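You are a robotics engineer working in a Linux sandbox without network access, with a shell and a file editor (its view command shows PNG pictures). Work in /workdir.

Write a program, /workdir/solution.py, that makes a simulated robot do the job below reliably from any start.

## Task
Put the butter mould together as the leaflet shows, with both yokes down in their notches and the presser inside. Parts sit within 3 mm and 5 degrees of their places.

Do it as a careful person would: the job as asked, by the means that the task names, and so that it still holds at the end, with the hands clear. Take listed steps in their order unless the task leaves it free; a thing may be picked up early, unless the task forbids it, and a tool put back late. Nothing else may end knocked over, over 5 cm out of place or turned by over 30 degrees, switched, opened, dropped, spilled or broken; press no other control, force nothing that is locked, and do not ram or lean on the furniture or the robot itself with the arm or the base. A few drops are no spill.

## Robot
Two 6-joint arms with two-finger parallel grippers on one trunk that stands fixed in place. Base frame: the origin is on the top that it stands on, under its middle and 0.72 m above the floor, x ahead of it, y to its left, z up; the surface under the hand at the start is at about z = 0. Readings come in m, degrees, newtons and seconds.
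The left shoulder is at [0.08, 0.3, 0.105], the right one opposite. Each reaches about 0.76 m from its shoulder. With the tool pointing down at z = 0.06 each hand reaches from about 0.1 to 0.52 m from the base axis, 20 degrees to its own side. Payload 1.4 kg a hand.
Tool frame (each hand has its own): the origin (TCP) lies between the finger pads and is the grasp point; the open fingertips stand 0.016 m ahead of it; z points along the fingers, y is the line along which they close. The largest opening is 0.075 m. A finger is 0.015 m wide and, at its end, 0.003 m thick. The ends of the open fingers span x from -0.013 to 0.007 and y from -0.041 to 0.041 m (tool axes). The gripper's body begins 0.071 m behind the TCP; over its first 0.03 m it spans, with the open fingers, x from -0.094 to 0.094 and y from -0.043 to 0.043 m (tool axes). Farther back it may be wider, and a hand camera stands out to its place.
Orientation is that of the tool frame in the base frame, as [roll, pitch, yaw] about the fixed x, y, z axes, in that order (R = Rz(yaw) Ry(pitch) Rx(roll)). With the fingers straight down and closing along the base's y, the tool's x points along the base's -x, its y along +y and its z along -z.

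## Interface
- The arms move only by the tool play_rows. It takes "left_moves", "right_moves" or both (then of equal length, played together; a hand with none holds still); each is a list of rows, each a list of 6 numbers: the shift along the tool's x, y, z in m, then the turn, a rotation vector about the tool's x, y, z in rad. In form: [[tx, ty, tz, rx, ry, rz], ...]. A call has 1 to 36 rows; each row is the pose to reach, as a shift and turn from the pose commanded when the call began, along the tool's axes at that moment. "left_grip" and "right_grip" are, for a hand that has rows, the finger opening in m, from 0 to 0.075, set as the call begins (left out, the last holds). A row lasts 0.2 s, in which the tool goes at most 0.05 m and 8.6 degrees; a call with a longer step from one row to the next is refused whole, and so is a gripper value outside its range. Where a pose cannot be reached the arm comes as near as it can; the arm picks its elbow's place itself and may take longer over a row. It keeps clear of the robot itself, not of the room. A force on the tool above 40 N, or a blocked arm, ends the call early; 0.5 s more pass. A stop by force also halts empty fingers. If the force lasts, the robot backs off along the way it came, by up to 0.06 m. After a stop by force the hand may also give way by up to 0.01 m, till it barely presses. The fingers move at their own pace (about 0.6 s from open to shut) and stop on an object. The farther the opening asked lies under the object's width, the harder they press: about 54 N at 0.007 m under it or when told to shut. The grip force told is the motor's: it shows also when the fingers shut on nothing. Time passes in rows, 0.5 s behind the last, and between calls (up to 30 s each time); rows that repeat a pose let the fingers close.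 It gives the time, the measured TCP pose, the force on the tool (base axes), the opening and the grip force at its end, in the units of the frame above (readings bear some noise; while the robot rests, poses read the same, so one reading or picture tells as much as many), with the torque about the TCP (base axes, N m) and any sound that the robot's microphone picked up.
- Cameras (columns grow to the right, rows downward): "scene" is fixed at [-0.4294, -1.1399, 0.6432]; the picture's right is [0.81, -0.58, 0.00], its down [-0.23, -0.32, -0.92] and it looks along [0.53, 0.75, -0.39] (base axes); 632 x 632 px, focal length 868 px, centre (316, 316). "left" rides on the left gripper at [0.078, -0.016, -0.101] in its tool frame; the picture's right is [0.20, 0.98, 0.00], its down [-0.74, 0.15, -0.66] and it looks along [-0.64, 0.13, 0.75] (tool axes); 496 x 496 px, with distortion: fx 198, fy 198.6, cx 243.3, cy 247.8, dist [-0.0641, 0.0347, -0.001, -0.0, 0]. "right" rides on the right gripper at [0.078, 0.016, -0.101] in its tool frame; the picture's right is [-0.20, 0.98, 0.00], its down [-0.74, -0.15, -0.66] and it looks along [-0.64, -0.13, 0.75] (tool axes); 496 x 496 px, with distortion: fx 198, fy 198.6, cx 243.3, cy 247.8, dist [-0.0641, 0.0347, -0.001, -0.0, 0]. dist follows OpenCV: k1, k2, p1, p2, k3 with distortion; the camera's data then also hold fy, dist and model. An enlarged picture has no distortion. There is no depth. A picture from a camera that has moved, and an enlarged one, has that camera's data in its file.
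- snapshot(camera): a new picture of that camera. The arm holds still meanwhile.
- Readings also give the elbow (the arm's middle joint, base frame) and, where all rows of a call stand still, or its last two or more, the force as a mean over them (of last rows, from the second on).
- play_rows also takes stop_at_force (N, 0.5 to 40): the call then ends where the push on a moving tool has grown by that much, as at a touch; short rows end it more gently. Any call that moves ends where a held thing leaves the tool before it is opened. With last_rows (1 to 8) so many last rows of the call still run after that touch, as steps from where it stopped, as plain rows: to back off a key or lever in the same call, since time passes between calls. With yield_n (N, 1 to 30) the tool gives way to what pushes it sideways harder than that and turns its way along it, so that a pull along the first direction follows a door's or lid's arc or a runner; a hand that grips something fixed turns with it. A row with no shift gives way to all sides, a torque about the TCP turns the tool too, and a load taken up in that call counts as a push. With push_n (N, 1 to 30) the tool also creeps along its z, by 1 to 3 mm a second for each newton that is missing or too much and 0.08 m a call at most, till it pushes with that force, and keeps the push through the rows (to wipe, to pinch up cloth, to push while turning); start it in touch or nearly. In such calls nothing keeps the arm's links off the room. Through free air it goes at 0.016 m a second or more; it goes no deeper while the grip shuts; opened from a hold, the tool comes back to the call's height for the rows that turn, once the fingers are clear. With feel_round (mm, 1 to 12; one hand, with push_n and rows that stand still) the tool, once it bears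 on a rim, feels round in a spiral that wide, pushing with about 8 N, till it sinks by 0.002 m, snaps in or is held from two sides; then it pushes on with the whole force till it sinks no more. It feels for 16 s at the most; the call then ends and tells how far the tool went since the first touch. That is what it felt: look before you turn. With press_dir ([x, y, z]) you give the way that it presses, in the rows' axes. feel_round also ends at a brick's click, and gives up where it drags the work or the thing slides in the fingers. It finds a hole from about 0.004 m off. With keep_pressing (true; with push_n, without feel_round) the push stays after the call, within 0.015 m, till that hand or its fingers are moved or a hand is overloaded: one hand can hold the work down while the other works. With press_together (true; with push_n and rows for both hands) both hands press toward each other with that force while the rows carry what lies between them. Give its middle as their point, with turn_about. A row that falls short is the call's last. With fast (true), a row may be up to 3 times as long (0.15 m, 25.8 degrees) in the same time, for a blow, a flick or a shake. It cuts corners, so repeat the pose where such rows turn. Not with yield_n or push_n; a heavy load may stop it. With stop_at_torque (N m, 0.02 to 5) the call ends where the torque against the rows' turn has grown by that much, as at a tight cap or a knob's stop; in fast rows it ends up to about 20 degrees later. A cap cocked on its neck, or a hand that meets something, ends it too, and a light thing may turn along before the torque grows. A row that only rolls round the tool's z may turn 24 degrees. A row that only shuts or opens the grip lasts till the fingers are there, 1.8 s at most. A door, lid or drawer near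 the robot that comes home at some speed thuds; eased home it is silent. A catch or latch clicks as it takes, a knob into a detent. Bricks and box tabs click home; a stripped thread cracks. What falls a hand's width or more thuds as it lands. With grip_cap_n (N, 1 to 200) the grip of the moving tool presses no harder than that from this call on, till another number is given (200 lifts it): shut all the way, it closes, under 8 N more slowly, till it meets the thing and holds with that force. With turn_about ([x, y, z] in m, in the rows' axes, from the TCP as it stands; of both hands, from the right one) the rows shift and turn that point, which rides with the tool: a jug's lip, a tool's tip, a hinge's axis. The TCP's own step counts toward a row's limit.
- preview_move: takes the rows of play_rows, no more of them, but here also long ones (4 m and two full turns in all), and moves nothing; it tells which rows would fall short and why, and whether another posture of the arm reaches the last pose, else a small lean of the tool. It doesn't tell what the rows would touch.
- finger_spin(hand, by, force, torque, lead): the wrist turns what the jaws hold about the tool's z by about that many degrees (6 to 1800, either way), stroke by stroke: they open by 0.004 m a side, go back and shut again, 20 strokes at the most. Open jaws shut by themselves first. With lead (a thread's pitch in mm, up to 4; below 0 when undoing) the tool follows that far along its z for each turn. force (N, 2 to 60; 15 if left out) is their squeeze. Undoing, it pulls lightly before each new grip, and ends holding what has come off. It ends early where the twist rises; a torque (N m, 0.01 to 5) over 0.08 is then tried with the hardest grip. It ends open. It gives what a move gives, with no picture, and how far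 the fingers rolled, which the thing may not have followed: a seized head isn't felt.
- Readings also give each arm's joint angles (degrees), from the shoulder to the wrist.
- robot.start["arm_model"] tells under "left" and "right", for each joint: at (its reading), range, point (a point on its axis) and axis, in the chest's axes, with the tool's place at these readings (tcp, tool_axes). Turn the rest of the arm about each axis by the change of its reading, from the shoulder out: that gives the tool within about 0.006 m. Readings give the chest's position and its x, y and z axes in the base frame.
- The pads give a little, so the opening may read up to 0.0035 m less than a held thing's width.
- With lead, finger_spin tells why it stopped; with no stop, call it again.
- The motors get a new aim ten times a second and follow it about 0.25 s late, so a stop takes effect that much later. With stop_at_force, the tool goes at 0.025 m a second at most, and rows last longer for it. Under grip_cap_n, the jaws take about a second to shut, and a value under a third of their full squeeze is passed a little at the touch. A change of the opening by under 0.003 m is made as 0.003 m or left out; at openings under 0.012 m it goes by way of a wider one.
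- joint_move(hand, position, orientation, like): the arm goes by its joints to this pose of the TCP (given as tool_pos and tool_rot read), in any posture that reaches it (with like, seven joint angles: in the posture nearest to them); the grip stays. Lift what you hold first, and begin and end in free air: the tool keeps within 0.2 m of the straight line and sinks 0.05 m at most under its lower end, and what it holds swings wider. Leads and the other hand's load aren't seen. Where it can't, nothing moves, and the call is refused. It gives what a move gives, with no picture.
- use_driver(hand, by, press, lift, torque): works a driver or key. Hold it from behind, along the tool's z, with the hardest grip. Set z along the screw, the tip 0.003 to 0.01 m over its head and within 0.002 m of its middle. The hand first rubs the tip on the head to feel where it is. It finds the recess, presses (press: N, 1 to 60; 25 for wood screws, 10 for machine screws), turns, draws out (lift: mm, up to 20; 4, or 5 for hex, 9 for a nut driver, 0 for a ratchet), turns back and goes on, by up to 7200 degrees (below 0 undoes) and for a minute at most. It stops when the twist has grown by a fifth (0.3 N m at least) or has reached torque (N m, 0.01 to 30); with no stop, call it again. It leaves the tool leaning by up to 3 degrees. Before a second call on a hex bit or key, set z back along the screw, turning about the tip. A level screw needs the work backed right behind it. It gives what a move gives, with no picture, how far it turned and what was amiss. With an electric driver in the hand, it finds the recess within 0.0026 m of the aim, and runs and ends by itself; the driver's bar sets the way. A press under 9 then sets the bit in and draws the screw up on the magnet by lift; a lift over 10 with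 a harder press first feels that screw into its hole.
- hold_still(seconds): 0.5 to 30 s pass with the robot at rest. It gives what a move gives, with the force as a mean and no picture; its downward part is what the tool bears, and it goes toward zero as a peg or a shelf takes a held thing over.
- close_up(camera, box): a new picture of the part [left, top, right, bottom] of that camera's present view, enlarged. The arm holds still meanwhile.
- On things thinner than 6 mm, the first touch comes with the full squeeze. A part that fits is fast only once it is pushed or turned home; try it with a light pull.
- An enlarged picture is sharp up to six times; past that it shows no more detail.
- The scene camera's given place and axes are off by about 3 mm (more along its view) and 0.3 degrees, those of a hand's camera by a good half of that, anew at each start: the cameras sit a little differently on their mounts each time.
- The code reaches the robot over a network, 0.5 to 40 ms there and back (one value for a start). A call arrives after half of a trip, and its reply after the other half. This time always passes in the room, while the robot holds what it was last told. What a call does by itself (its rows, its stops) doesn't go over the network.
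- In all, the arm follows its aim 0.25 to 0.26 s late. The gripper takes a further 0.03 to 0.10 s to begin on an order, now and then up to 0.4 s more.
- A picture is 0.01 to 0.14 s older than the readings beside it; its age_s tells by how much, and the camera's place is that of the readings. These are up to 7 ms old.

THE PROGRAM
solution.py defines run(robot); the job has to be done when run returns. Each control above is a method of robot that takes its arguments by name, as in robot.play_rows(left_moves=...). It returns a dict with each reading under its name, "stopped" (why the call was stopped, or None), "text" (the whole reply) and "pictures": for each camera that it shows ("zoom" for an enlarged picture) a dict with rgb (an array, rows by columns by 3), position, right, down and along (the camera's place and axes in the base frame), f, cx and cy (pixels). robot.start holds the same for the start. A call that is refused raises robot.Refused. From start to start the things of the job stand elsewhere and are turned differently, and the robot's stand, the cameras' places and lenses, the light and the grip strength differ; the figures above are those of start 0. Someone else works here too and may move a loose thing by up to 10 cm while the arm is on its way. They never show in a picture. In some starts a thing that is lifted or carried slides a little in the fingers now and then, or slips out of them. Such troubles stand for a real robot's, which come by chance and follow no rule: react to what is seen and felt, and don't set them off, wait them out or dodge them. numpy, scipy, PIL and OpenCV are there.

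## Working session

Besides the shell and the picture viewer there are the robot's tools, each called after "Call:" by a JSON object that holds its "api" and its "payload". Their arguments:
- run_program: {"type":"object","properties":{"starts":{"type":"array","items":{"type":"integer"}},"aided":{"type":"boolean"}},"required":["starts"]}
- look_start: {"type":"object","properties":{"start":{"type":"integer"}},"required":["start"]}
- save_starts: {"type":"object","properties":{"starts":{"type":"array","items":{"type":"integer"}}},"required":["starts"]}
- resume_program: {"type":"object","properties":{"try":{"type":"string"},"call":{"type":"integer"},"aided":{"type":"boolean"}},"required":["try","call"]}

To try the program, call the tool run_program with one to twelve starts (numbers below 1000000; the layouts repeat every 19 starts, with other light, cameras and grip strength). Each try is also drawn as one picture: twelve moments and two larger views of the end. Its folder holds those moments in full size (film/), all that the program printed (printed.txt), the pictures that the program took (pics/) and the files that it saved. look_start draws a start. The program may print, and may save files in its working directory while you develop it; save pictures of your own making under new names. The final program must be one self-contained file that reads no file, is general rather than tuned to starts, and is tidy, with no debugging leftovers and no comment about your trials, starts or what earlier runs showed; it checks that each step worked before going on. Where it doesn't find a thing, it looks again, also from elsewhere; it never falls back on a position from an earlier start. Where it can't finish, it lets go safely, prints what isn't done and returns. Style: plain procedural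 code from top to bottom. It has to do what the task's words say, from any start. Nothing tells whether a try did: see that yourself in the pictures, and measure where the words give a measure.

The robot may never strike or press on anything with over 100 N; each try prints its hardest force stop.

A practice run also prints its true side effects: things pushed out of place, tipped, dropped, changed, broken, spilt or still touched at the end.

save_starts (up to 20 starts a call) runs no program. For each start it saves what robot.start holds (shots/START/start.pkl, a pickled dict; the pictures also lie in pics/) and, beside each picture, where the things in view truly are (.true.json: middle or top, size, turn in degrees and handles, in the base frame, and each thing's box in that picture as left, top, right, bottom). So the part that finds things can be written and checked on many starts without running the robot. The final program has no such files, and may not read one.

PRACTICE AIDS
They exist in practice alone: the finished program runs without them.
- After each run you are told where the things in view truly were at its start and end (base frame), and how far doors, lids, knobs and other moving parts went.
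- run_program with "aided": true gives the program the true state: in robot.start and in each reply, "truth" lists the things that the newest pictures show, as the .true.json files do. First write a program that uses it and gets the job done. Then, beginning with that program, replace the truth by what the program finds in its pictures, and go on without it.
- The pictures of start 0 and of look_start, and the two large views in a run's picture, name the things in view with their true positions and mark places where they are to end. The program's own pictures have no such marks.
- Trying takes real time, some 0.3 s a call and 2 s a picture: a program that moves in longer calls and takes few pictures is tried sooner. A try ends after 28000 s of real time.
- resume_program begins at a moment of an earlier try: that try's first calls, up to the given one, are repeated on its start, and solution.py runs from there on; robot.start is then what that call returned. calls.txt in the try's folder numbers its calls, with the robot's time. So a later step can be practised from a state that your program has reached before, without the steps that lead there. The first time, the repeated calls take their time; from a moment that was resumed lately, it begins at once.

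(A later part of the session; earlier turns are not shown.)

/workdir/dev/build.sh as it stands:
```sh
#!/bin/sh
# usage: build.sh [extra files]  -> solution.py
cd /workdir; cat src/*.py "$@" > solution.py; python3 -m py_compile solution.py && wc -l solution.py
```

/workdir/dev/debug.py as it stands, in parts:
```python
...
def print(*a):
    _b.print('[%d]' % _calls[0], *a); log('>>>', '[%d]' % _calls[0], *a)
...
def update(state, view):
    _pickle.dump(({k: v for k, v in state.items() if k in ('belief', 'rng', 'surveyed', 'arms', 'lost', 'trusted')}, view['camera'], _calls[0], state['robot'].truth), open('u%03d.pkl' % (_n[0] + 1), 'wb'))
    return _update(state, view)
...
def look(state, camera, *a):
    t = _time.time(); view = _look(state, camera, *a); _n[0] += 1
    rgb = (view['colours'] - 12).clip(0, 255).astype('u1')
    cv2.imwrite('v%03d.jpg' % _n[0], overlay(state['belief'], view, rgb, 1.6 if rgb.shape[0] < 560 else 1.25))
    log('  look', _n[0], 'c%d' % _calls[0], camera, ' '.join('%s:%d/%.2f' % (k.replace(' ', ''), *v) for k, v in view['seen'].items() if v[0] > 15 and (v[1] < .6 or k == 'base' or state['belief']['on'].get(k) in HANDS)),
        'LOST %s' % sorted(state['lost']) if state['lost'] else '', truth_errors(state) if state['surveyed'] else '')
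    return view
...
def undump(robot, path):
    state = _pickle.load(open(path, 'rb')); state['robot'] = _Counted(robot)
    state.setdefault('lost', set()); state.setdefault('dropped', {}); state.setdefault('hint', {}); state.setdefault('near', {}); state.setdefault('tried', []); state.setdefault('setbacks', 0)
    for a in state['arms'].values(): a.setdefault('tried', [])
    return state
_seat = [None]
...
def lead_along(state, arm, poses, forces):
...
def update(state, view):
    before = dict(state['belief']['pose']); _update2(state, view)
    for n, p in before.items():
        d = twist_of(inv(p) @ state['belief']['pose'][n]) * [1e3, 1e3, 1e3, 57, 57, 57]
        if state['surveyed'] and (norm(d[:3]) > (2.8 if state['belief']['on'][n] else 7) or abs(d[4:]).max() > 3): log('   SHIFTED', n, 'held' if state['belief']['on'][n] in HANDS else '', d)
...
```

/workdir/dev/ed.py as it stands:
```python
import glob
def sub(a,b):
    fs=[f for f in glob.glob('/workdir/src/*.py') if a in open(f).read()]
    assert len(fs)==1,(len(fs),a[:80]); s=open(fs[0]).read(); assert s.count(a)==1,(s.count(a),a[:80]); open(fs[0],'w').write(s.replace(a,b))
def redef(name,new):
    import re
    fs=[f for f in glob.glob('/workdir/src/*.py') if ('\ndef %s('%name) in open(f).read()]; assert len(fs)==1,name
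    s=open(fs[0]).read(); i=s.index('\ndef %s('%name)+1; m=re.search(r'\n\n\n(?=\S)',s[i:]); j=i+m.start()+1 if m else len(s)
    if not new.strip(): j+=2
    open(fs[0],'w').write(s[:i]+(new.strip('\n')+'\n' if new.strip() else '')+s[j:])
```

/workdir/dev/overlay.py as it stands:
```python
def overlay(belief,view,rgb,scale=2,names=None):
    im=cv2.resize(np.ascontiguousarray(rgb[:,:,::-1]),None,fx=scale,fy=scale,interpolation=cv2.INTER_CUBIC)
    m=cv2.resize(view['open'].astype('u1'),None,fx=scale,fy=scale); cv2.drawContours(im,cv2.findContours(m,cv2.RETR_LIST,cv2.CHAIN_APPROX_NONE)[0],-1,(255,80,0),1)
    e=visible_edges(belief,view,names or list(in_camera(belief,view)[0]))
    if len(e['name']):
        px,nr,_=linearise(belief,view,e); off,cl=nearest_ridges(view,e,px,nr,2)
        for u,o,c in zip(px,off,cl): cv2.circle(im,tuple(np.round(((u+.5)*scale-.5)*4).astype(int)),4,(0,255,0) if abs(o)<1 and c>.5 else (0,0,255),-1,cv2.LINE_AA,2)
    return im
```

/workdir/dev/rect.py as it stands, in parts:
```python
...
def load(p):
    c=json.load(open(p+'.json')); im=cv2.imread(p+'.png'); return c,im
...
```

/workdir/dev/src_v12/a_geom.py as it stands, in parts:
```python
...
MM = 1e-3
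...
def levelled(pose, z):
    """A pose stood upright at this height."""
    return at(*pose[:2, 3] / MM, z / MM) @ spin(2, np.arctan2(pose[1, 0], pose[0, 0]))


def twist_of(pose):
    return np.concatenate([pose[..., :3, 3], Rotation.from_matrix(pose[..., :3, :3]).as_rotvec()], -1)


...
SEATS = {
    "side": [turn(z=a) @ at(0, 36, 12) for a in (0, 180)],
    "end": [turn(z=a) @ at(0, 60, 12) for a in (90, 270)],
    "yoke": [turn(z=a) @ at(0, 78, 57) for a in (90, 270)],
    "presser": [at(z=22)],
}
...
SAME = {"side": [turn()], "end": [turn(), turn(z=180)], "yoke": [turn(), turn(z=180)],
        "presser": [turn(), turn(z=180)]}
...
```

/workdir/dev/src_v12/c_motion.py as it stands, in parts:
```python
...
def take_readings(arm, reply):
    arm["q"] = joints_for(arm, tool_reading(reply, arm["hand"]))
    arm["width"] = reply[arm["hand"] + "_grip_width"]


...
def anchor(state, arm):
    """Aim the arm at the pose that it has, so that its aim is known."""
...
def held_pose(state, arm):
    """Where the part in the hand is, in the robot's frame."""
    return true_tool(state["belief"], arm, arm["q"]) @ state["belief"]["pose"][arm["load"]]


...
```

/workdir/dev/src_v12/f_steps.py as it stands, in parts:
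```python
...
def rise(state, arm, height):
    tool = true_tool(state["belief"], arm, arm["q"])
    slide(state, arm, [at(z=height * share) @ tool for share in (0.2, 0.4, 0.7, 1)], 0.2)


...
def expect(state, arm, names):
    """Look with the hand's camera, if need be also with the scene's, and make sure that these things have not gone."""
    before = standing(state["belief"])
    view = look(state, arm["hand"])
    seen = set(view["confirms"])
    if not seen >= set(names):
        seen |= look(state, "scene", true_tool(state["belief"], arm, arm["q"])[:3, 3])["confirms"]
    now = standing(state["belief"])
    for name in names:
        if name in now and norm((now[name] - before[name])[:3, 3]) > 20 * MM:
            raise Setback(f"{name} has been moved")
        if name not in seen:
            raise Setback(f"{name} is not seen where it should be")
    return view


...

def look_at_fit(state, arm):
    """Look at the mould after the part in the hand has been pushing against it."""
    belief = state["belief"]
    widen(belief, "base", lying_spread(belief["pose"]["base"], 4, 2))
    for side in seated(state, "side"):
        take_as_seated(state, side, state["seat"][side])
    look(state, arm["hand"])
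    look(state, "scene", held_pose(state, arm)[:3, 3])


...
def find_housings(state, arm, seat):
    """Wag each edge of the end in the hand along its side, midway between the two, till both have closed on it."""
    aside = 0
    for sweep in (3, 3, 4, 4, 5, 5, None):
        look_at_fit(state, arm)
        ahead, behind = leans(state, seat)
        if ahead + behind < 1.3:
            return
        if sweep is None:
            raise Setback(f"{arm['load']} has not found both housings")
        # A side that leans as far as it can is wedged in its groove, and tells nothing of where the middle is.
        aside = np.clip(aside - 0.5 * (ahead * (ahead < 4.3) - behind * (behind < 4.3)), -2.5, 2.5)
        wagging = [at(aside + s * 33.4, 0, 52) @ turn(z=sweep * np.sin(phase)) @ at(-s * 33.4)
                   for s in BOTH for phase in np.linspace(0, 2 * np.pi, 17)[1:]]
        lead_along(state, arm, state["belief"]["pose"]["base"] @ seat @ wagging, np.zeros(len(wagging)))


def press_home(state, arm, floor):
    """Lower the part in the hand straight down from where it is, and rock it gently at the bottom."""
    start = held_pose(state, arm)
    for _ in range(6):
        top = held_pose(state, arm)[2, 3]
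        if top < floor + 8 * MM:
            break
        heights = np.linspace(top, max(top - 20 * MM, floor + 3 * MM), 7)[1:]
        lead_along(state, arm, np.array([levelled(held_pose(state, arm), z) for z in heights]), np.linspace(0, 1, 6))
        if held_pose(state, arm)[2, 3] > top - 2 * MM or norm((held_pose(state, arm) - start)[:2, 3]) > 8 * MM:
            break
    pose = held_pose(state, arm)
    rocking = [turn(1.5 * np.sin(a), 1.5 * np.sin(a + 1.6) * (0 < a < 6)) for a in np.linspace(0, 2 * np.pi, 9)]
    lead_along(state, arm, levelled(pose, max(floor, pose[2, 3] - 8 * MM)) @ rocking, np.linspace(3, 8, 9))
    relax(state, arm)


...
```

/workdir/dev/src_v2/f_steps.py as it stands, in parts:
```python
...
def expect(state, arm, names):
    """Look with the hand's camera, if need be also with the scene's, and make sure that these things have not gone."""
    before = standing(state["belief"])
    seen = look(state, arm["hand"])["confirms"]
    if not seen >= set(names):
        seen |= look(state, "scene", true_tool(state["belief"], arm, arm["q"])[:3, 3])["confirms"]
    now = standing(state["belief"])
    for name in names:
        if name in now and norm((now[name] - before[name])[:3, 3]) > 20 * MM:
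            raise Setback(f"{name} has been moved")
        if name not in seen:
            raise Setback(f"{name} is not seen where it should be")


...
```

Call:
{"api": "resume_program", "payload": {"try": "059_start6022", "call": 152, "aided": true}}

```text
start 6022: the program ran to its end; ended at 297 s after 11 calls; force stops 0; side effects: bm end0 is still touched; picture: runs/060_start6022/film.png
truly, at the start (base frame, m): carved mould base middle [0.24, -0.111, 0.011], turned 148.0 degrees; mould side middle [0.345, 0.168, 0.046], turned 0.0 degrees; mould end middle [0.325, -0.284, 0.046], turned -90.0 degrees; mould yoke middle [0.438, -0.097, 0.019], turned -175.0 degrees; mould side middle [0.345, 0.112, 0.046], turned 0.0 degrees; mould end middle [0.325, -0.336, 0.046], turned -90.0 degrees; mould yoke middle [0.277, 0.319, 0.019], turned -28.0 degrees; butter presser middle [0.197, -0.433, 0.05], turned 39.0 degrees; leaflet middle [0.625, -0.122, 0.133], turned -75.0 degrees; cream crock middle [0.685, 0.4, 0.075], turned -90.0 degrees; butter crock middle [0.695, -0.56, 0.045], turned -90.0 degrees
truly, at the end (base frame, m): carved mould base middle [0.214, -0.124, 0.011], turned 148.0 degrees; mould side middle [0.235, -0.09, 0.05], turned -32.0 degrees; mould end middle [0.17, -0.087, 0.126], turned -32.0 degrees; mould yoke middle [0.438, -0.097, 0.019], turned -175.0 degrees; mould side middle [0.196, -0.154, 0.05], turned 148.0 degrees; mould end middle [0.265, -0.156, 0.05], turned -32.0 degrees; mould yoke middle [0.277, 0.319, 0.019], turned -28.0 degrees; butter presser middle [0.197, -0.433, 0.05], turned 39.0 degrees; leaflet middle [0.625, -0.122, 0.133], turned -75.0 degrees
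[1] 0 27.169988131350575 [('base', [0.238, -0.109, 0.011], 147.0, 0), ('side', [0.26, -0.075, 0.05], -33.0, 7), ('side', [0.217, -0.142, 0.05], 147.0, 7)]
[3] 1 27.25870288283881 [('base', [0.238, -0.109, 0.011], 147.0, 0), ('side', [0.259, -0.075, 0.05], -33.0, 7), ('side', [0.217, -0.142, 0.05], 147.0, 7)]
[5] r0 40.85531971682162 [('base', [0.228, -0.115, 0.021], 147.0, 3), ('side', [0.251, -0.081, 0.058], -33.0, 10), ('side', [0.208, -0.148, 0.061], 147.0, 5)]
[7] r1 54.93637226545704 [('base', [0.22, -0.12, 0.034], 147.0, 5), ('side', [0.245, -0.085, 0.07], -33.0, 11), ('side', [0.202, -0.152, 0.075], 147.0, 4)]
[9] r2 67.44307164252494 [('base', [0.215, -0.121, 0.045], 148.0, 7), ('side', [0.24, -0.086, 0.08], -32.0, 13), ('side', [0.198, -0.153, 0.088], 148.0, 4)]
[11] r3 86.81180800063443 [('base', [0.214, -0.124, 0.011], 148.0, 0), ('side', [0.235, -0.09, 0.05], -32.0, 6), ('side', [0.196, -0.154, 0.05], 148.0, 0)]
```

```bash
cd /workdir; python - <<'EOF'
exec(open('/workdir/dev/ed.py').read())
sub('''    look(state, arm["hand"])
    look(state, "scene", held_pose(state, arm)[:3, 3])


def leans''','''    seen = look(state, arm["hand"])["confirms"]
    look(state, "scene", held_pose(state, arm)[:3, 3])
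    state["lost"] -= seen


def leans''')
sub('''def look_at_fit(state, arm):''','''def lower(state, arm, height):
    """Lead the part in the hand straight down from where it is to this height."""
    pose = held_pose(state, arm)
    poses = [levelled(pose, z) for z in np.linspace(pose[2, 3], height, 7)[1:]]
    lead_along(state, arm, np.array(poses), np.linspace(0, 1, 6))


def look_at_fit(state, arm):''')
sub('''        if ahead + behind < 1.3:
            return
''','''        if ahead + behind < 1.3:
            # If it leaves a housing on its way down, it has to come back up before it wedges the sides apart.
            lower(state, arm, seat[2, 3] + 34 * MM)
            look_at_fit(state, arm)
            if sum(leans(state, seat)) < 4:
                return
            rise(state, arm, 22)
''')
sub('''        heights = np.linspace(top, max(top - 20 * MM, floor + 3 * MM), 7)[1:]
        lead_along(state, arm, np.array([levelled(held_pose(state, arm), z) for z in heights]), np.linspace(0, 1, 6))
''','''        lower(state, arm, max(top - 20 * MM, floor + 3 * MM))
''')
EOF
cat > dev/x_pull.py <<'EOF'


def run(robot):
    d = '/workdir/runs/059_start6022/'
    state = undump(robot, d + 'fit128.pkl'); state.update(_pickle.load(open(d + 'u053.pkl', 'rb'))[0]); arm = state['arms']['right']
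    name = arm['load']; take_readings(arm, robot.start); anchor(state, arm)
    here = inv(state['belief']['pose']['base']) @ held_pose(state, arm)
    seat, same = min(itertools.product(SEATS['end'], SAME['end']), key=lambda c: norm(twist_of(inv(c[0] @ c[1]) @ here)))
    _seat[0] = seat, same, (-1, 1)
    def snap(tag):
        t = state['robot'].truth or []
        print(tag, held_pose(state, arm)[2, 3] * 1e3, leans(state, seat @ same), [(x['name'][-4:], x['centre'], x['yaw'], x['tilt']) for x in t if 'base' in x['name'] or 'side' in x['name']])
    look_at_fit(state, arm); snap('mid')
    rise(state, arm, 22); look_at_fit(state, arm); snap('up')
    find_housings(state, arm, seat @ same); snap('housed')
    press_home(state, arm, seat[2, 3]); look_at_fit(state, arm); snap('home')
EOF
dev/build.sh dev/debug.py dev/x_pull.py
```

```text
2419 solution.py
```

Call:
{"api": "resume_program", "payload": {"try": "059_start6022", "call": 146, "aided": true}}

```text
start 6022: the program ran to its end; ended at 344 s after 35 calls; force stops 0; side effects: bm end0 is still touched; picture: runs/061_start6022/film.png
truly, at the start (base frame, m): carved mould base middle [0.24, -0.111, 0.011], turned 148.0 degrees; mould side middle [0.345, 0.168, 0.046], turned 0.0 degrees; mould end middle [0.325, -0.284, 0.046], turned -90.0 degrees; mould yoke middle [0.438, -0.097, 0.019], turned -175.0 degrees; mould side middle [0.345, 0.112, 0.046], turned 0.0 degrees; mould end middle [0.325, -0.336, 0.046], turned -90.0 degrees; mould yoke middle [0.277, 0.319, 0.019], turned -28.0 degrees; butter presser middle [0.197, -0.433, 0.05], turned 39.0 degrees; leaflet middle [0.625, -0.122, 0.133], turned -75.0 degrees; cream crock middle [0.685, 0.4, 0.075], turned -90.0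 degrees; butter crock middle [0.695, -0.56, 0.045], turned -90.0 degrees
truly, at the end (base frame, m): carved mould base middle [0.239, -0.108, 0.011], turned 148.0 degrees; mould side middle [0.258, -0.077, 0.05], turned -32.0 degrees; mould end middle [0.187, -0.078, 0.05], turned -31.0 degrees; mould yoke middle [0.438, -0.097, 0.019], turned -175.0 degrees; mould side middle [0.219, -0.14, 0.05], turned 148.0 degrees; mould end middle [0.29, -0.14, 0.05], turned -32.0 degrees; mould yoke middle [0.277, 0.319, 0.019], turned -28.0 degrees; butter presser middle [0.197, -0.433, 0.05], turned 39.0 degrees; leaflet middle [0.625, -0.122, 0.133], turned -75.0 degrees
[3] mid 40.71065316076578 (np.float64(0.9482457722662128), np.float64(5.988768600732528)) [('base', [0.238, -0.109, 0.011], 147.0, 0), ('side', [0.258, -0.078, 0.05], -33.0, 1), ('side', [0.217, -0.142, 0.05], 147.0, 6)]
[6] up 60.212057440878574 (np.float64(-0.15742261281110384), np.float64(5.8482697199444225)) [('base', [0.238, -0.109, 0.011], 147.0, 0), ('side', [0.257, -0.078, 0.05], -33.0, 0), ('side', [0.217, -0.142, 0.05], 147.0, 6)]
[30] housed 40.254069407088814 (np.float64(0.096049945372514), np.float64(3.877464112456371)) [('base', [0.239, -0.108, 0.011], 148.0, 0), ('side', [0.258, -0.077, 0.05], -32.0, 0), ('side', [0.219, -0.139, 0.05], 148.0, 1)]
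[35] home 10.957613598333666 (np.float64(0.23688203356295154), np.float64(1.8614110740562424)) [('base', [0.239, -0.108, 0.011], 148.0, 0), ('side', [0.258, -0.077, 0.05], -32.0, 0), ('side', [0.219, -0.14, 0.05], 148.0, 2)]
```

```bash
cd /workdir; dev/build.sh dev/debug.py
```

```text
2403 solution.py
```

Call:
{"api": "run_program", "payload": {"starts": [7025,7026,7027,7028,7029,7030,7031,7032,7033,7034,7035,7036], "aided": true}}

```text
start 7025: the program ran to its end; ended at 474 s after 252 calls; force stops 0; side effects: none; picture: runs/062_start7025/film.png
truly, at the start (base frame, m): carved mould base middle [0.27, -0.248, 0.011], turned -62.0 degrees; mould side middle [0.295, 0.018, 0.046], turned 0.0 degrees; mould end middle [0.275, -0.434, 0.046], turned -90.0 degrees; mould yoke middle [0.464, -0.013, 0.019], turned 41.0 degrees; mould side middle [0.295, -0.038, 0.046], turned 0.0 degrees; mould end middle [0.275, -0.486, 0.046], turned -90.0 degrees; mould yoke middle [0.24, 0.162, 0.019], turned -2.0 degrees; butter presser middle [0.286, -0.626, 0.05], turned 40.0 degrees; leaflet middle [0.576, -0.383, 0.133], turned -90.0 degrees; cream crock middle [0.635, 0.25, 0.075], turned -90.0 degrees
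truly, at the end (base frame, m): carved mould base middle [0.271, -0.247, 0.011], turned -63.0 degrees; mould side middle [0.239, -0.264, 0.05], turned 117.0 degrees; mould end middle [0.298, -0.301, 0.05], turned -63.0 degrees; mould yoke middle [0.236, -0.178, 0.076], turned -63.0 degrees; mould side middle [0.303, -0.231, 0.05], turned -63.0 degrees; mould end middle [0.244, -0.194, 0.05], turned -63.0 degrees; mould yoke middle [0.306, -0.317, 0.076], turned -63.0 degrees; butter presser middle [0.27, -0.248, 0.072], turned 117.0 degrees
[252] The mould is put together.

start 7026: the program ran to its end; ended at 549 s after 288 calls; force stops 0; side effects: none; picture: runs/062_start7026/film.png
truly, at the start (base frame, m): carved mould base middle [0.28, -0.092, 0.011], turned 18.0 degrees; mould side middle [0.295, 0.118, 0.046], turned 0.0 degrees; mould end middle [0.275, -0.334, 0.046], turned -90.0 degrees; mould yoke middle [0.358, 0.193, 0.019], turned -100.0 degrees; mould side middle [0.295, 0.062, 0.046], turned 0.0 degrees; mould end middle [0.275, -0.386, 0.046], turned -90.0 degrees; mould yoke middle [0.164, 0.209, 0.019], turned 3.0 degrees; butter presser middle [0.192, -0.525, 0.05], turned -127.0 degrees; leaflet middle [0.589, -0.188, 0.133], turned -97.0 degrees; cream crock middle [0.635, 0.35, 0.075], turned -90.0 degrees; butter crock middle [0.645, -0.61, 0.045], turned -90.0 degrees
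truly, at the end (base frame, m): carved mould base middle [0.283, -0.091, 0.011], turned 17.0 degrees; mould side middle [0.293, -0.126, 0.05], turned -163.0 degrees; mould end middle [0.34, -0.074, 0.05], turned 17.0 degrees; mould yoke middle [0.208, -0.114, 0.076], turned -163.0 degrees; mould side middle [0.272, -0.057, 0.05], turned 17.0 degrees; mould end middle [0.225, -0.11, 0.05], turned 17.0 degrees; mould yoke middle [0.358, -0.069, 0.076], turned -163.0 degrees; butter presser middle [0.282, -0.092, 0.072], turned 16.0 degrees
[288] The mould is put together.

start 7027: the program ran to its end; ended at 570 s after 313 calls; force stops 0; side effects: none; picture: runs/062_start7027/film.png
truly, at the start (base frame, m): carved mould base middle [0.254, -0.126, 0.011], turned 70.0 degrees; mould side middle [0.345, 0.168, 0.046], turned 0.0 degrees; mould end middle [0.325, -0.284, 0.046], turned -90.0 degrees; mould yoke middle [0.287, 0.232, 0.019], turned 41.0 degrees; mould side middle [0.345, 0.112, 0.046], turned 0.0 degrees; mould end middle [0.325, -0.336, 0.046], turned -90.0 degrees; mould yoke middle [0.438, 0.356, 0.019], turned -101.0 degrees; butter presser middle [0.184, -0.429, 0.05], turned -102.0 degrees; leaflet middle [0.559, -0.221, 0.133], turned -72.0 degrees; cream crock middle [0.685, 0.4, 0.075], turned -90.0 degrees; butter crock middle [0.695, -0.56, 0.045], turned -90.0 degrees
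truly, at the end (base frame, m): carved mould base middle [0.251, -0.124, 0.011], turned 70.0 degrees; mould side middle [0.217, -0.112, 0.05], turned 70.0 degrees; mould end middle [0.272, -0.068, 0.05], turned -111.0 degrees; mould yoke middle [0.224, -0.198, 0.076], turned -111.0 degrees; mould side middle [0.285, -0.137, 0.05], turned -110.0 degrees; mould end middle [0.23, -0.181, 0.05], turned -110.0 degrees; mould yoke middle [0.278, -0.052, 0.076], turned -110.0 degrees; butter presser middle [0.251, -0.125, 0.072], turned -111.0 degrees
[92]   !! play_rows stopped in row 9 (right hand): the held thing left the tool; the commanded pose is now the measured one []
[94] Setback: side 1 has left the fingers
[313] The mould is put together.

start 7028: the program ran to its end; ended at 584 s after 310 calls; force stops 0; side effects: none; picture: runs/062_start7028/film.png
truly, at the start (base frame, m): carved mould base middle [0.388, -0.18, 0.011], turned -90.0 degrees; mould side middle [0.345, 0.068, 0.046], turned 0.0 degrees; mould end middle [0.325, -0.384, 0.046], turned -90.0 degrees; mould yoke middle [0.141, 0.16, 0.019], turned 30.0 degrees; mould side middle [0.345, 0.012, 0.046], turned 0.0 degrees; mould end middle [0.325, -0.436, 0.046], turned -90.0 degrees; mould yoke middle [0.393, 0.306, 0.019], turned -176.0 degrees; butter presser middle [0.296, -0.609, 0.05], turned -2.0 degrees; leaflet middle [0.623, -0.203, 0.133], turned -86.0 degrees; cream crock middle [0.685, 0.3, 0.075], turned -90.0 degrees
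truly, at the end (base frame, m): carved mould base middle [0.385, -0.184, 0.011], turned -90.0 degrees; mould side middle [0.421, -0.184, 0.05], turned -90.0 degrees; mould end middle [0.385, -0.124, 0.05], turned -90.0 degrees; mould yoke middle [0.385, -0.106, 0.076], turned -90.0 degrees; mould side middle [0.349, -0.183, 0.05], turned 90.0 degrees; mould end middle [0.385, -0.244, 0.05], turned -90.0 degrees; mould yoke middle [0.384, -0.262, 0.076], turned -90.0 degrees; butter presser middle [0.384, -0.184, 0.072], turned 89.0 degrees
[310] The mould is put together.

start 7029: the program ran to its end; ended at 467 s after 246 calls; force stops 0; side effects: none; picture: runs/062_start7029/film.png
truly, at the start (base frame, m): carved mould base middle [0.24, -0.111, 0.011], turned 148.0 degrees; mould side middle [0.345, 0.168, 0.046], turned 0.0 degrees; mould end middle [0.325, -0.284, 0.046], turned -90.0 degrees; mould yoke middle [0.438, -0.097, 0.019], turned -175.0 degrees; mould side middle [0.345, 0.112, 0.046], turned 0.0 degrees; mould end middle [0.325, -0.336, 0.046], turned -90.0 degrees; mould yoke middle [0.277, 0.319, 0.019], turned -28.0 degrees; butter presser middle [0.197, -0.433, 0.05], turned 39.0 degrees; leaflet middle [0.625, -0.122, 0.133], turned -75.0 degrees; cream crock middle [0.685, 0.4, 0.075], turned -90.0 degrees; butter crock middle [0.695, -0.56, 0.045], turned -90.0 degrees
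truly, at the end (base frame, m): carved mould base middle [0.234, -0.106, 0.011], turned 148.0 degrees; mould side middle [0.253, -0.075, 0.05], turned -32.0 degrees; mould end middle [0.183, -0.075, 0.05], turned -32.0 degrees; mould yoke middle [0.168, -0.065, 0.076], turned 148.0 degrees; mould side middle [0.215, -0.137, 0.05], turned 148.0 degrees; mould end middle [0.285, -0.138, 0.05], turned -32.0 degrees; mould yoke middle [0.3, -0.147, 0.076], turned 148.0 degrees; butter presser middle [0.234, -0.105, 0.072], turned 148.0 degrees
[246] The mould is put together.

start 7030: the program ran to its end; ended at 652 s after 339 calls; force stops 0; side effects: none; picture: runs/062_start7030/film.png
truly, at the start (base frame, m): carved mould base middle [0.352, -0.102, 0.011], turned 51.0 degrees; mould side middle [0.295, 0.118, 0.046], turned 0.0 degrees; mould end middle [0.275, -0.334, 0.046], turned -90.0 degrees; mould yoke middle [0.455, 0.16, 0.019], turned -36.0 degrees; mould side middle [0.295, 0.062, 0.046], turned 0.0 degrees; mould end middle [0.275, -0.386, 0.046], turned -90.0 degrees; mould yoke middle [0.257, 0.264, 0.019], turned 98.0 degrees; butter presser middle [0.248, -0.505, 0.05], turned 112.0 degrees; leaflet middle [0.608, -0.203, 0.133], turned -96.0 degrees; cream crock middle [0.635, 0.35, 0.075], turned -90.0 degrees; butter crock middle [0.645, -0.61, 0.045], turned -90.0 degrees
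truly, at the end (base frame, m): carved mould base middle [0.35, -0.101, 0.011], turned 51.0 degrees; mould side middle [0.377, -0.124, 0.05], turned -129.0 degrees; mould end middle [0.387, -0.055, 0.05], turned -129.0 degrees; mould yoke middle [0.399, -0.041, 0.076], turned -129.0 degrees; mould side middle [0.322, -0.079, 0.05], turned 51.0 degrees; mould end middle [0.312, -0.148, 0.05], turned -129.0 degrees; mould yoke middle [0.3, -0.162, 0.076], turned -129.0 degrees; butter presser middle [0.349, -0.102, 0.072], turned -129.0 degrees
[214]   !! play_rows stopped in row 7 (left hand): the held thing left the tool; the commanded pose is now the measured one []
[216] Setback: yoke 2 has left the fingers
[339] The mould is put together.

start 7031: the program ran to its end; ended at 600 s after 317 calls; force stops 0; side effects: none; picture: runs/062_start7031/film.png
truly, at the start (base frame, m): carved mould base middle [0.379, 0.052, 0.011], turned -180.0 degrees; mould side middle [0.345, 0.268, 0.046], turned 0.0 degrees; mould end middle [0.325, -0.184, 0.046], turned -90.0 degrees; mould yoke middle [0.325, 0.373, 0.019], turned -76.0 degrees; mould side middle [0.345, 0.212, 0.046], turned 0.0 degrees; mould end middle [0.325, -0.236, 0.046], turned -90.0 degrees; mould yoke middle [0.148, 0.054, 0.019], turned 87.0 degrees; butter presser middle [0.412, -0.105, 0.05], turned 25.0 degrees; butter crock middle [0.695, -0.46, 0.045], turned -90.0 degrees; leaflet middle [0.669, 0.058, 0.133], turned -88.0 degrees; cream crock middle [0.685, 0.5, 0.075], turned -90.0 degrees
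truly, at the end (base frame, m): carved mould base middle [0.38, 0.052, 0.011], turned 177.0 degrees; mould side middle [0.381, 0.088, 0.05], turned -3.0 degrees; mould end middle [0.32, 0.054, 0.05], turned -3.0 degrees; mould yoke middle [0.302, 0.055, 0.076], turned 177.0 degrees; mould side middle [0.378, 0.016, 0.05], turned 177.0 degrees; mould end middle [0.44, 0.049, 0.05], turned -3.0 degrees; mould yoke middle [0.458, 0.048, 0.076], turned 177.0 degrees; butter presser middle [0.379, 0.051, 0.072], turned -3.0 degrees
[317] The mould is put together.

start 7032: the program ran to its end; ended at 547 s after 293 calls; force stops 0; side effects: none; picture: runs/062_start7032/film.png
truly, at the start (base frame, m): carved mould base middle [0.299, -0.201, 0.011], turned -135.0 degrees; mould side middle [0.345, 0.118, 0.046], turned 0.0 degrees; mould end middle [0.325, -0.334, 0.046], turned -90.0 degrees; mould yoke middle [0.168, 0.181, 0.019], turned 124.0 degrees; mould side middle [0.345, 0.062, 0.046], turned 0.0 degrees; mould end middle [0.325, -0.386, 0.046], turned -90.0 degrees; mould yoke middle [0.349, -0.02, 0.019], turned -122.0 degrees; butter presser middle [0.303, -0.484, 0.05], turned -167.0 degrees; leaflet middle [0.58, -0.271, 0.133], turned -84.0 degrees; cream crock middle [0.685, 0.35, 0.075], turned -90.0 degrees; butter crock middle [0.695, -0.61, 0.045], turned -90.0 degrees
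truly, at the end (base frame, m): carved mould base middle [0.3, -0.203, 0.011], turned -136.0 degrees; mould side middle [0.325, -0.229, 0.05], turned -136.0 degrees; mould end middle [0.256, -0.244, 0.05], turned -136.0 degrees; mould yoke middle [0.244, -0.257, 0.076], turned -136.0 degrees; mould side middle [0.275, -0.177, 0.05], turned 44.0 degrees; mould end middle [0.344, -0.161, 0.05], turned -136.0 degrees; mould yoke middle [0.356, -0.149, 0.076], turned -137.0 degrees; butter presser middle [0.299, -0.203, 0.072], turned -136.0 degrees
[293] The mould is put together.

start 7033: the program ran to its end; ended at 644 s after 341 calls; force stops 0; side effects: none; picture: runs/062_start7033/film.png
truly, at the start (base frame, m): carved mould base middle [0.278, -0.187, 0.011], turned -140.0 degrees; mould side middle [0.345, 0.018, 0.046], turned 0.0 degrees; mould end middle [0.325, -0.434, 0.046], turned -90.0 degrees; mould yoke middle [0.314, 0.086, 0.019], turned -107.0 degrees; mould side middle [0.345, -0.038, 0.046], turned 0.0 degrees; mould end middle [0.325, -0.486, 0.046], turned -90.0 degrees; mould yoke middle [0.486, 0.122, 0.019], turned -144.0 degrees; butter presser middle [0.53, -0.467, 0.05], turned 65.0 degrees; cream crock middle [0.685, 0.25, 0.075], turned -90.0 degrees
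truly, at the end (base frame, m): carved mould base middle [0.278, -0.185, 0.011], turned -141.0 degrees; mould side middle [0.301, -0.213, 0.05], turned -141.0 degrees; mould end middle [0.324, -0.146, 0.05], turned -141.0 degrees; mould yoke middle [0.338, -0.136, 0.076], turned -141.0 degrees; mould side middle [0.255, -0.157, 0.05], turned 39.0 degrees; mould end middle [0.231, -0.223, 0.05], turned -141.0 degrees; mould yoke middle [0.217, -0.234, 0.076], turned 39.0 degrees; butter presser middle [0.277, -0.185, 0.072], turned 39.0 degrees
[341] The mould is put together.

start 7034: the program ran to its end; ended at 496 s after 273 calls; force stops 0; side effects: none; picture: runs/062_start7034/film.png
truly, at the start (base frame, m): carved mould base middle [0.34, -0.151, 0.011], turned -122.0 degrees; mould side middle [0.295, 0.068, 0.046], turned 0.0 degrees; mould end middle [0.275, -0.384, 0.046], turned -90.0 degrees; mould yoke middle [0.274, 0.156, 0.019], turned 98.0 degrees; mould side middle [0.295, 0.012, 0.046], turned 0.0 degrees; mould end middle [0.275, -0.436, 0.046], turned -90.0 degrees; mould yoke middle [0.265, 0.275, 0.019], turned 53.0 degrees; butter presser middle [0.431, -0.403, 0.05], turned 112.0 degrees; leaflet middle [0.62, -0.19, 0.133], turned -94.0 degrees; cream crock middle [0.635, 0.3, 0.075], turned -90.0 degrees; butter crock middle [0.645, -0.66, 0.045], turned -90.0 degrees
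truly, at the end (base frame, m): carved mould base middle [0.339, -0.151, 0.011], turned -123.0 degrees; mould side middle [0.369, -0.17, 0.05], turned -123.0 degrees; mould end middle [0.306, -0.201, 0.05], turned -123.0 degrees; mould yoke middle [0.381, -0.085, 0.076], turned 57.0 degrees; mould side middle [0.308, -0.131, 0.05], turned 57.0 degrees; mould end middle [0.371, -0.1, 0.05], turned -123.0 degrees; mould yoke middle [0.297, -0.216, 0.076], turned -123.0 degrees; butter presser middle [0.338, -0.151, 0.072], turned 57.0 degrees
[273] The mould is put together.

start 7035: the program ran to its end; ended at 523 s after 284 calls; force stops 0; side effects: none; picture: runs/062_start7035/film.png
truly, at the start (base frame, m): carved mould base middle [0.236, 0.029, 0.011], turned 15.0 degrees; mould side middle [0.345, 0.268, 0.046], turned 0.0 degrees; mould end middle [0.325, -0.184, 0.046], turned -90.0 degrees; mould yoke middle [0.213, 0.345, 0.019], turned 89.0 degrees; mould side middle [0.345, 0.212, 0.046], turned 0.0 degrees; mould end middle [0.325, -0.236, 0.046], turned -90.0 degrees; mould yoke middle [0.444, -0.033, 0.019], turned -179.0 degrees; butter presser middle [0.237, -0.408, 0.05], turned 47.0 degrees; leaflet middle [0.615, 0.016, 0.133], turned -97.0 degrees; butter crock middle [0.695, -0.46, 0.045], turned -90.0 degrees; cream crock middle [0.685, 0.5, 0.075], turned -90.0 degrees
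truly, at the end (base frame, m): carved mould base middle [0.234, 0.032, 0.011], turned 15.0 degrees; mould side middle [0.243, -0.004, 0.05], turned -165.0 degrees; mould end middle [0.292, 0.046, 0.05], turned 15.0 degrees; mould yoke middle [0.309, 0.051, 0.076], turned -165.0 degrees; mould side middle [0.224, 0.066, 0.05], turned 15.0 degrees; mould end middle [0.176, 0.016, 0.05], turned 14.0 degrees; mould yoke middle [0.158, 0.012, 0.076], turned -165.0 degrees; butter presser middle [0.233, 0.032, 0.072], turned -166.0 degrees
[284] The mould is put together.

start 7036: the program ran to its end; ended at 552 s after 292 calls; force stops 0; side effects: none; picture: runs/062_start7036/film.png
truly, at the start (base frame, m): carved mould base middle [0.396, -0.184, 0.011], turned -129.0 degrees; mould side middle [0.345, 0.068, 0.046], turned 0.0 degrees; mould end middle [0.325, -0.384, 0.046], turned -90.0 degrees; mould yoke middle [0.47, 0.238, 0.019], turned 111.0 degrees; mould side middle [0.345, 0.012, 0.046], turned 0.0 degrees; mould end middle [0.325, -0.436, 0.046], turned -90.0 degrees; mould yoke middle [0.346, 0.124, 0.019], turned 95.0 degrees; butter presser middle [0.349, -0.586, 0.05], turned 72.0 degrees; leaflet middle [0.648, -0.266, 0.133], turned -85.0 degrees; cream crock middle [0.685, 0.3, 0.075], turned -90.0 degrees
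truly, at the end (base frame, m): carved mould base middle [0.394, -0.185, 0.011], turned -130.0 degrees; mould side middle [0.421, -0.208, 0.05], turned -130.0 degrees; mould end middle [0.355, -0.231, 0.05], turned -129.0 degrees; mould yoke middle [0.344, -0.245, 0.076], turned -129.0 degrees; mould side middle [0.366, -0.162, 0.05], turned 50.0 degrees; mould end middle [0.432, -0.138, 0.05], turned -130.0 degrees; mould yoke middle [0.443, -0.125, 0.076], turned 50.0 degrees; butter presser middle [0.392, -0.185, 0.072], turned 51.0 degrees
[292] The mould is put together.
```

```bash
cd /workdir; for r in runs/062_*; do echo "$(basename $r) $(awk '/^ fit end/{on=1; printf "| "} /^  base moved/{on=0} on&&/leans/{printf "%.1f ", $2+$3} on&&/ led /{gsub(/[\[\]]/," "); if ($4<45 && $4>20) printf "v "}' $r/log.txt)"; done
```

```text
062_start7025 | -0.2 v -0.1 | 0.2 v 0.6 
062_start7026 | 0.4 v 0.1 | -0.1 v 1.8 
062_start7027 | 1.9 -0.2 v 0.3 | 0.1 v 0.6 
062_start7028 | -0.1 v 0.0 | -0.4 v -0.3 
062_start7029 | 0.2 v 0.0 | 1.3 -0.2 v 0.1 
062_start7030 | 1.6 0.6 v 0.5 | 0.6 v 0.8 
062_start7031 | 1.7 -0.3 v -0.0 | v 1.9 0.3 v 4.4 0.1 v 4.2 0.4 v 5.4 -0.4 v 4.5 0.3 v 3.4 
062_start7032 | 2.8 0.0 v 0.1 | 0.3 v 1.1 
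062_start7033 | 0.1 v 0.5 | 4.6 1.8 0.8 v 1.7 
062_start7034 | 4.2 0.4 v 0.1 | -0.1 v 1.5 
062_start7035 | 0.8 v 0.1 | 0.1 v 0.0 
062_start7036 | 4.1 0.2 v 0.5 | 1.0 v 1.0 
```

```bash
cd /workdir; awk '/^ fit end/{n++} n==2' runs/062_start7031/log.txt | sed -n '1,/base moved/p' | cut -c1-150
```

```text
 fit end 2 call 159 right (-1, 1) hold [ 6.3  0.2 52.5]
  look 56 c161 right base:121/0.69 end2:57/0.70  
  look 57 c162 scene base:123/0.91 end2:19/0.32   ERR end2[-1  0 -3]
      hover [-4.1  5.5 88. ] [ 0.7  0.2 45.1] F [0.3, 0.9, 0.7]
      led [-0.5 -1.6 44.7] [-0.6  0.8 -0.3] F [4.8, 3.6, 0.9]
  look 58 c166 right base:75/1.00 end2:33/0.58   ERR side2-tilt2/2
  look 59 c167 scene base:86/0.97 end2:20/0.90   ERR side2-tilt2/2
      leans 0.2 1.7
      led [ 0.   1.4 49.9] [-0.   0.2  0.3] F [-5.3, -4.5, -3.2]
  look 60 c169 right base:69/1.00 end2:34/0.62  
  look 61 c170 scene base:98/0.94 end2:21/0.90  
      leans 0.2 0.1
      led [-0.8  0.2 20.9] [-0.6  1.1  0.2] F [5.7, 5.3, 2.2]
  look 62 c172 right base:76/0.99 end2:18/0.78   ERR side2-tilt5/4
  look 63 c173 scene base:84/0.92   ERR side2-tilt5/4
      leans 0.1 4.3
      led [ 0.7  1.  54.4] [ 0.1 -0.1  0.3] F [-5.8, -3.4, -2.0]
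  look 64 c176 right base:67/1.00 end2:37/0.62  
  look 65 c177 scene base:106/0.97 end2:22/0.95  
      leans -0.0 0.1
      led [-1.1  0.1 20.9] [-0.8  1.3  0.1] F [6.3, 5.1, 0.7]
  look 66 c179 right base:75/1.00 end2:18/0.89   ERR side2-tilt4/4
  look 67 c180 scene base:92/0.98   ERR side2-tilt4/4
      leans 0.2 4.0
      led [ 0.   0.3 47.9] [-0.4  0.4  0.6] F [-4.0, -2.5, -2.6]
  look 68 c183 right base:71/1.00 end2:32/0.66  
  look 69 c184 scene base:96/0.94 end2:19/0.95  
      leans -0.2 0.6
      led [-0.8  0.2 21.8] [-0.6  0.9  0.2] F [5.7, 4.3, 1.2]
  look 70 c186 right base:76/0.97 end2:19/0.84   ERR side2-tilt6/6
  look 71 c187 scene base:90/0.93   ERR side2-tilt6/6
      leans -0.1 5.5
      led [ 1.2  1.  51.9] [-0.   0.   0.2] F [-6.1, -4.3, -3.2]
  look 72 c190 right base:78/1.00 end2:34/0.56  
  look 73 c191 scene base:108/0.97 end2:20/0.90  
      leans -0.3 -0.1
      led [-0.5  0.5 21.2] [-0.8  1.4  0.1] F [6.4, 5.2, 0.9]
  look 74 c193 right base:76/1.00 end2:17/0.76   ERR side2-tilt5/5
  look 75 c194 scene base:83/0.96   ERR side2-tilt5/5
      leans -0.1 4.6
      led [ 0.4  0.1 51.6] [-0.2  0.2  0.4] F [-6.1, -4.7, -4.1]
  look 76 c197 right base:73/0.99 end2:34/0.62  
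  look 77 c198 scene base:107/0.92 end2:19/0.79  
      leans -0.2 0.5
      led [-0.1  0.1 23.6] [-0.4  0.9 -0.6] F [6.4, 4.5, 1.1]
  look 78 c200 right base:75/1.00 end2:17/0.76   ERR side2-tilt4/4
  look 79 c201 scene base:81/0.95   ERR side2-tilt4/4
      leans -0.1 3.5
      led [ 0.7 -0.1 -1.8] [-0.5  0.4 -0.6] F [3.3, 2.0, 6.7]
      led [-0.4 -1.1 -4.6] [-0.5  0.1 -0.5] F [-1.4, -1.2, 8.9]
  look 80 c205 right base:124/1.00 end1:27/0.44  
  look 81 c206 scene base:90/0.94  
      end [ 0.6  0.2 -0.7] [-0.3 -0.5 -0.4] F 
  base moved [-0.4  0.8] -1.8 q [ 39.  43.  60.  53. -25. -42.]
```

```bash
cd /workdir; python - <<'EOF'
exec(open('/workdir/dev/ed.py').read())
sub('''    aside = 0
    for sweep in (3, 3, 4, 4, 5, 5, None):''','''    aside, splay = 0, 5
    for sweep in (3, 3, 4, 4, 5, 5, None):''')
sub('''            if sum(leans(state, seat)) < 4:
                return
''','''            if sum(leans(state, seat)) < splay:
                return
            splay += 1
''')
EOF
sed -n '/^def lower(/,/^def held_firmly/p' src/f_steps.py; dev/build.sh dev/debug.py dev/x_fitdrops.py; echo "{'side':.4,'end':.5,'yoke':.6,'presser':.5}" > dev/fitdropkinds
```

```text
def lower(state, arm, height):
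    """Lead the part in the hand straight down from where it is to this height."""
    pose = held_pose(state, arm)
    poses = [levelled(pose, z) for z in np.linspace(pose[2, 3], height, 7)[1:]]
    lead_along(state, arm, np.array(poses), np.linspace(0, 1, 6))


def look_at_fit(state, arm):
    """Look at the mould after the part in the hand has been pushing against it."""
    belief = state["belief"]
    widen(belief, "base", lying_spread(belief["pose"]["base"], 4, 2))
    for side in seated(state, "side"):
        take_as_seated(state, side, state["seat"][side])
    seen = look(state, arm["hand"])["confirms"]
    look(state, "scene", held_pose(state, arm)[:3, 3])
    state["lost"] -= seen


def leans(state, seat):
    """How many degrees the sides lean outward: the one ahead of a place across the mould, and the one behind it."""
    poses = [inv(seat) @ state["belief"]["pose"][side] for side in seated(state, "side")]
    ahead, behind = sorted(poses, key=lambda pose: -pose[0, 3])
    return ahead[0, 2] / DEG, -behind[0, 2] / DEG


def find_housings(state, arm, seat):
    """Wag each edge of the end in the hand along its side, midway between the two, till both have closed on it."""
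    aside, splay = 0, 5
    for sweep in (3, 3, 4, 4, 5, 5, None):
        look_at_fit(state, arm)
        ahead, behind = leans(state, seat)
        if ahead + behind < 1.3:
            # If it leaves a housing on its way down, it has to come back up before it wedges the sides apart.
            lower(state, arm, seat[2, 3] + 34 * MM)
            look_at_fit(state, arm)
            if sum(leans(state, seat)) < splay:
                return
            splay += 1
            rise(state, arm, 22)
        if sweep is None:
            raise Setback(f"{arm['load']} has not found both housings")
        # A side that leans as far as it can is wedged in its groove, and tells nothing of where the middle is.
        aside = np.clip(aside - 0.5 * (ahead * (ahead < 4.3) - behind * (behind < 4.3)), -2.5, 2.5)
        wagging = [at(aside + s * 33.4, 0, 52) @ turn(z=sweep * np.sin(phase)) @ at(-s * 33.4)
                   for s in BOTH for phase in np.linspace(0, 2 * np.pi, 17)[1:]]
        lead_along(state, arm, state["belief"]["pose"]["base"] @ seat @ wagging, np.zeros(len(wagging)))


def press_home(state, arm, floor):
    """Lower the part in the hand straight down from where it is, and rock it gently at the bottom."""
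    start = held_pose(state, arm)
    for _ in range(6):
        top = held_pose(state, arm)[2, 3]
        if top < floor + 8 * MM:
            break
        lower(state, arm, max(top - 20 * MM, floor + 3 * MM))
        if held_pose(state, arm)[2, 3] > top - 2 * MM or norm((held_pose(state, arm) - start)[:2, 3]) > 8 * MM:
            break
    pose = held_pose(state, arm)
    rocking = [turn(1.5 * np.sin(a), 1.5 * np.sin(a + 1.6) * (0 < a < 6)) for a in np.linspace(0, 2 * np.pi, 9)]
    lead_along(state, arm, levelled(pose, max(floor, pose[2, 3] - 8 * MM)) @ rocking, np.linspace(3, 8, 9))
    relax(state, arm)


def held_firmly(state, arm):
2444 solution.py
```

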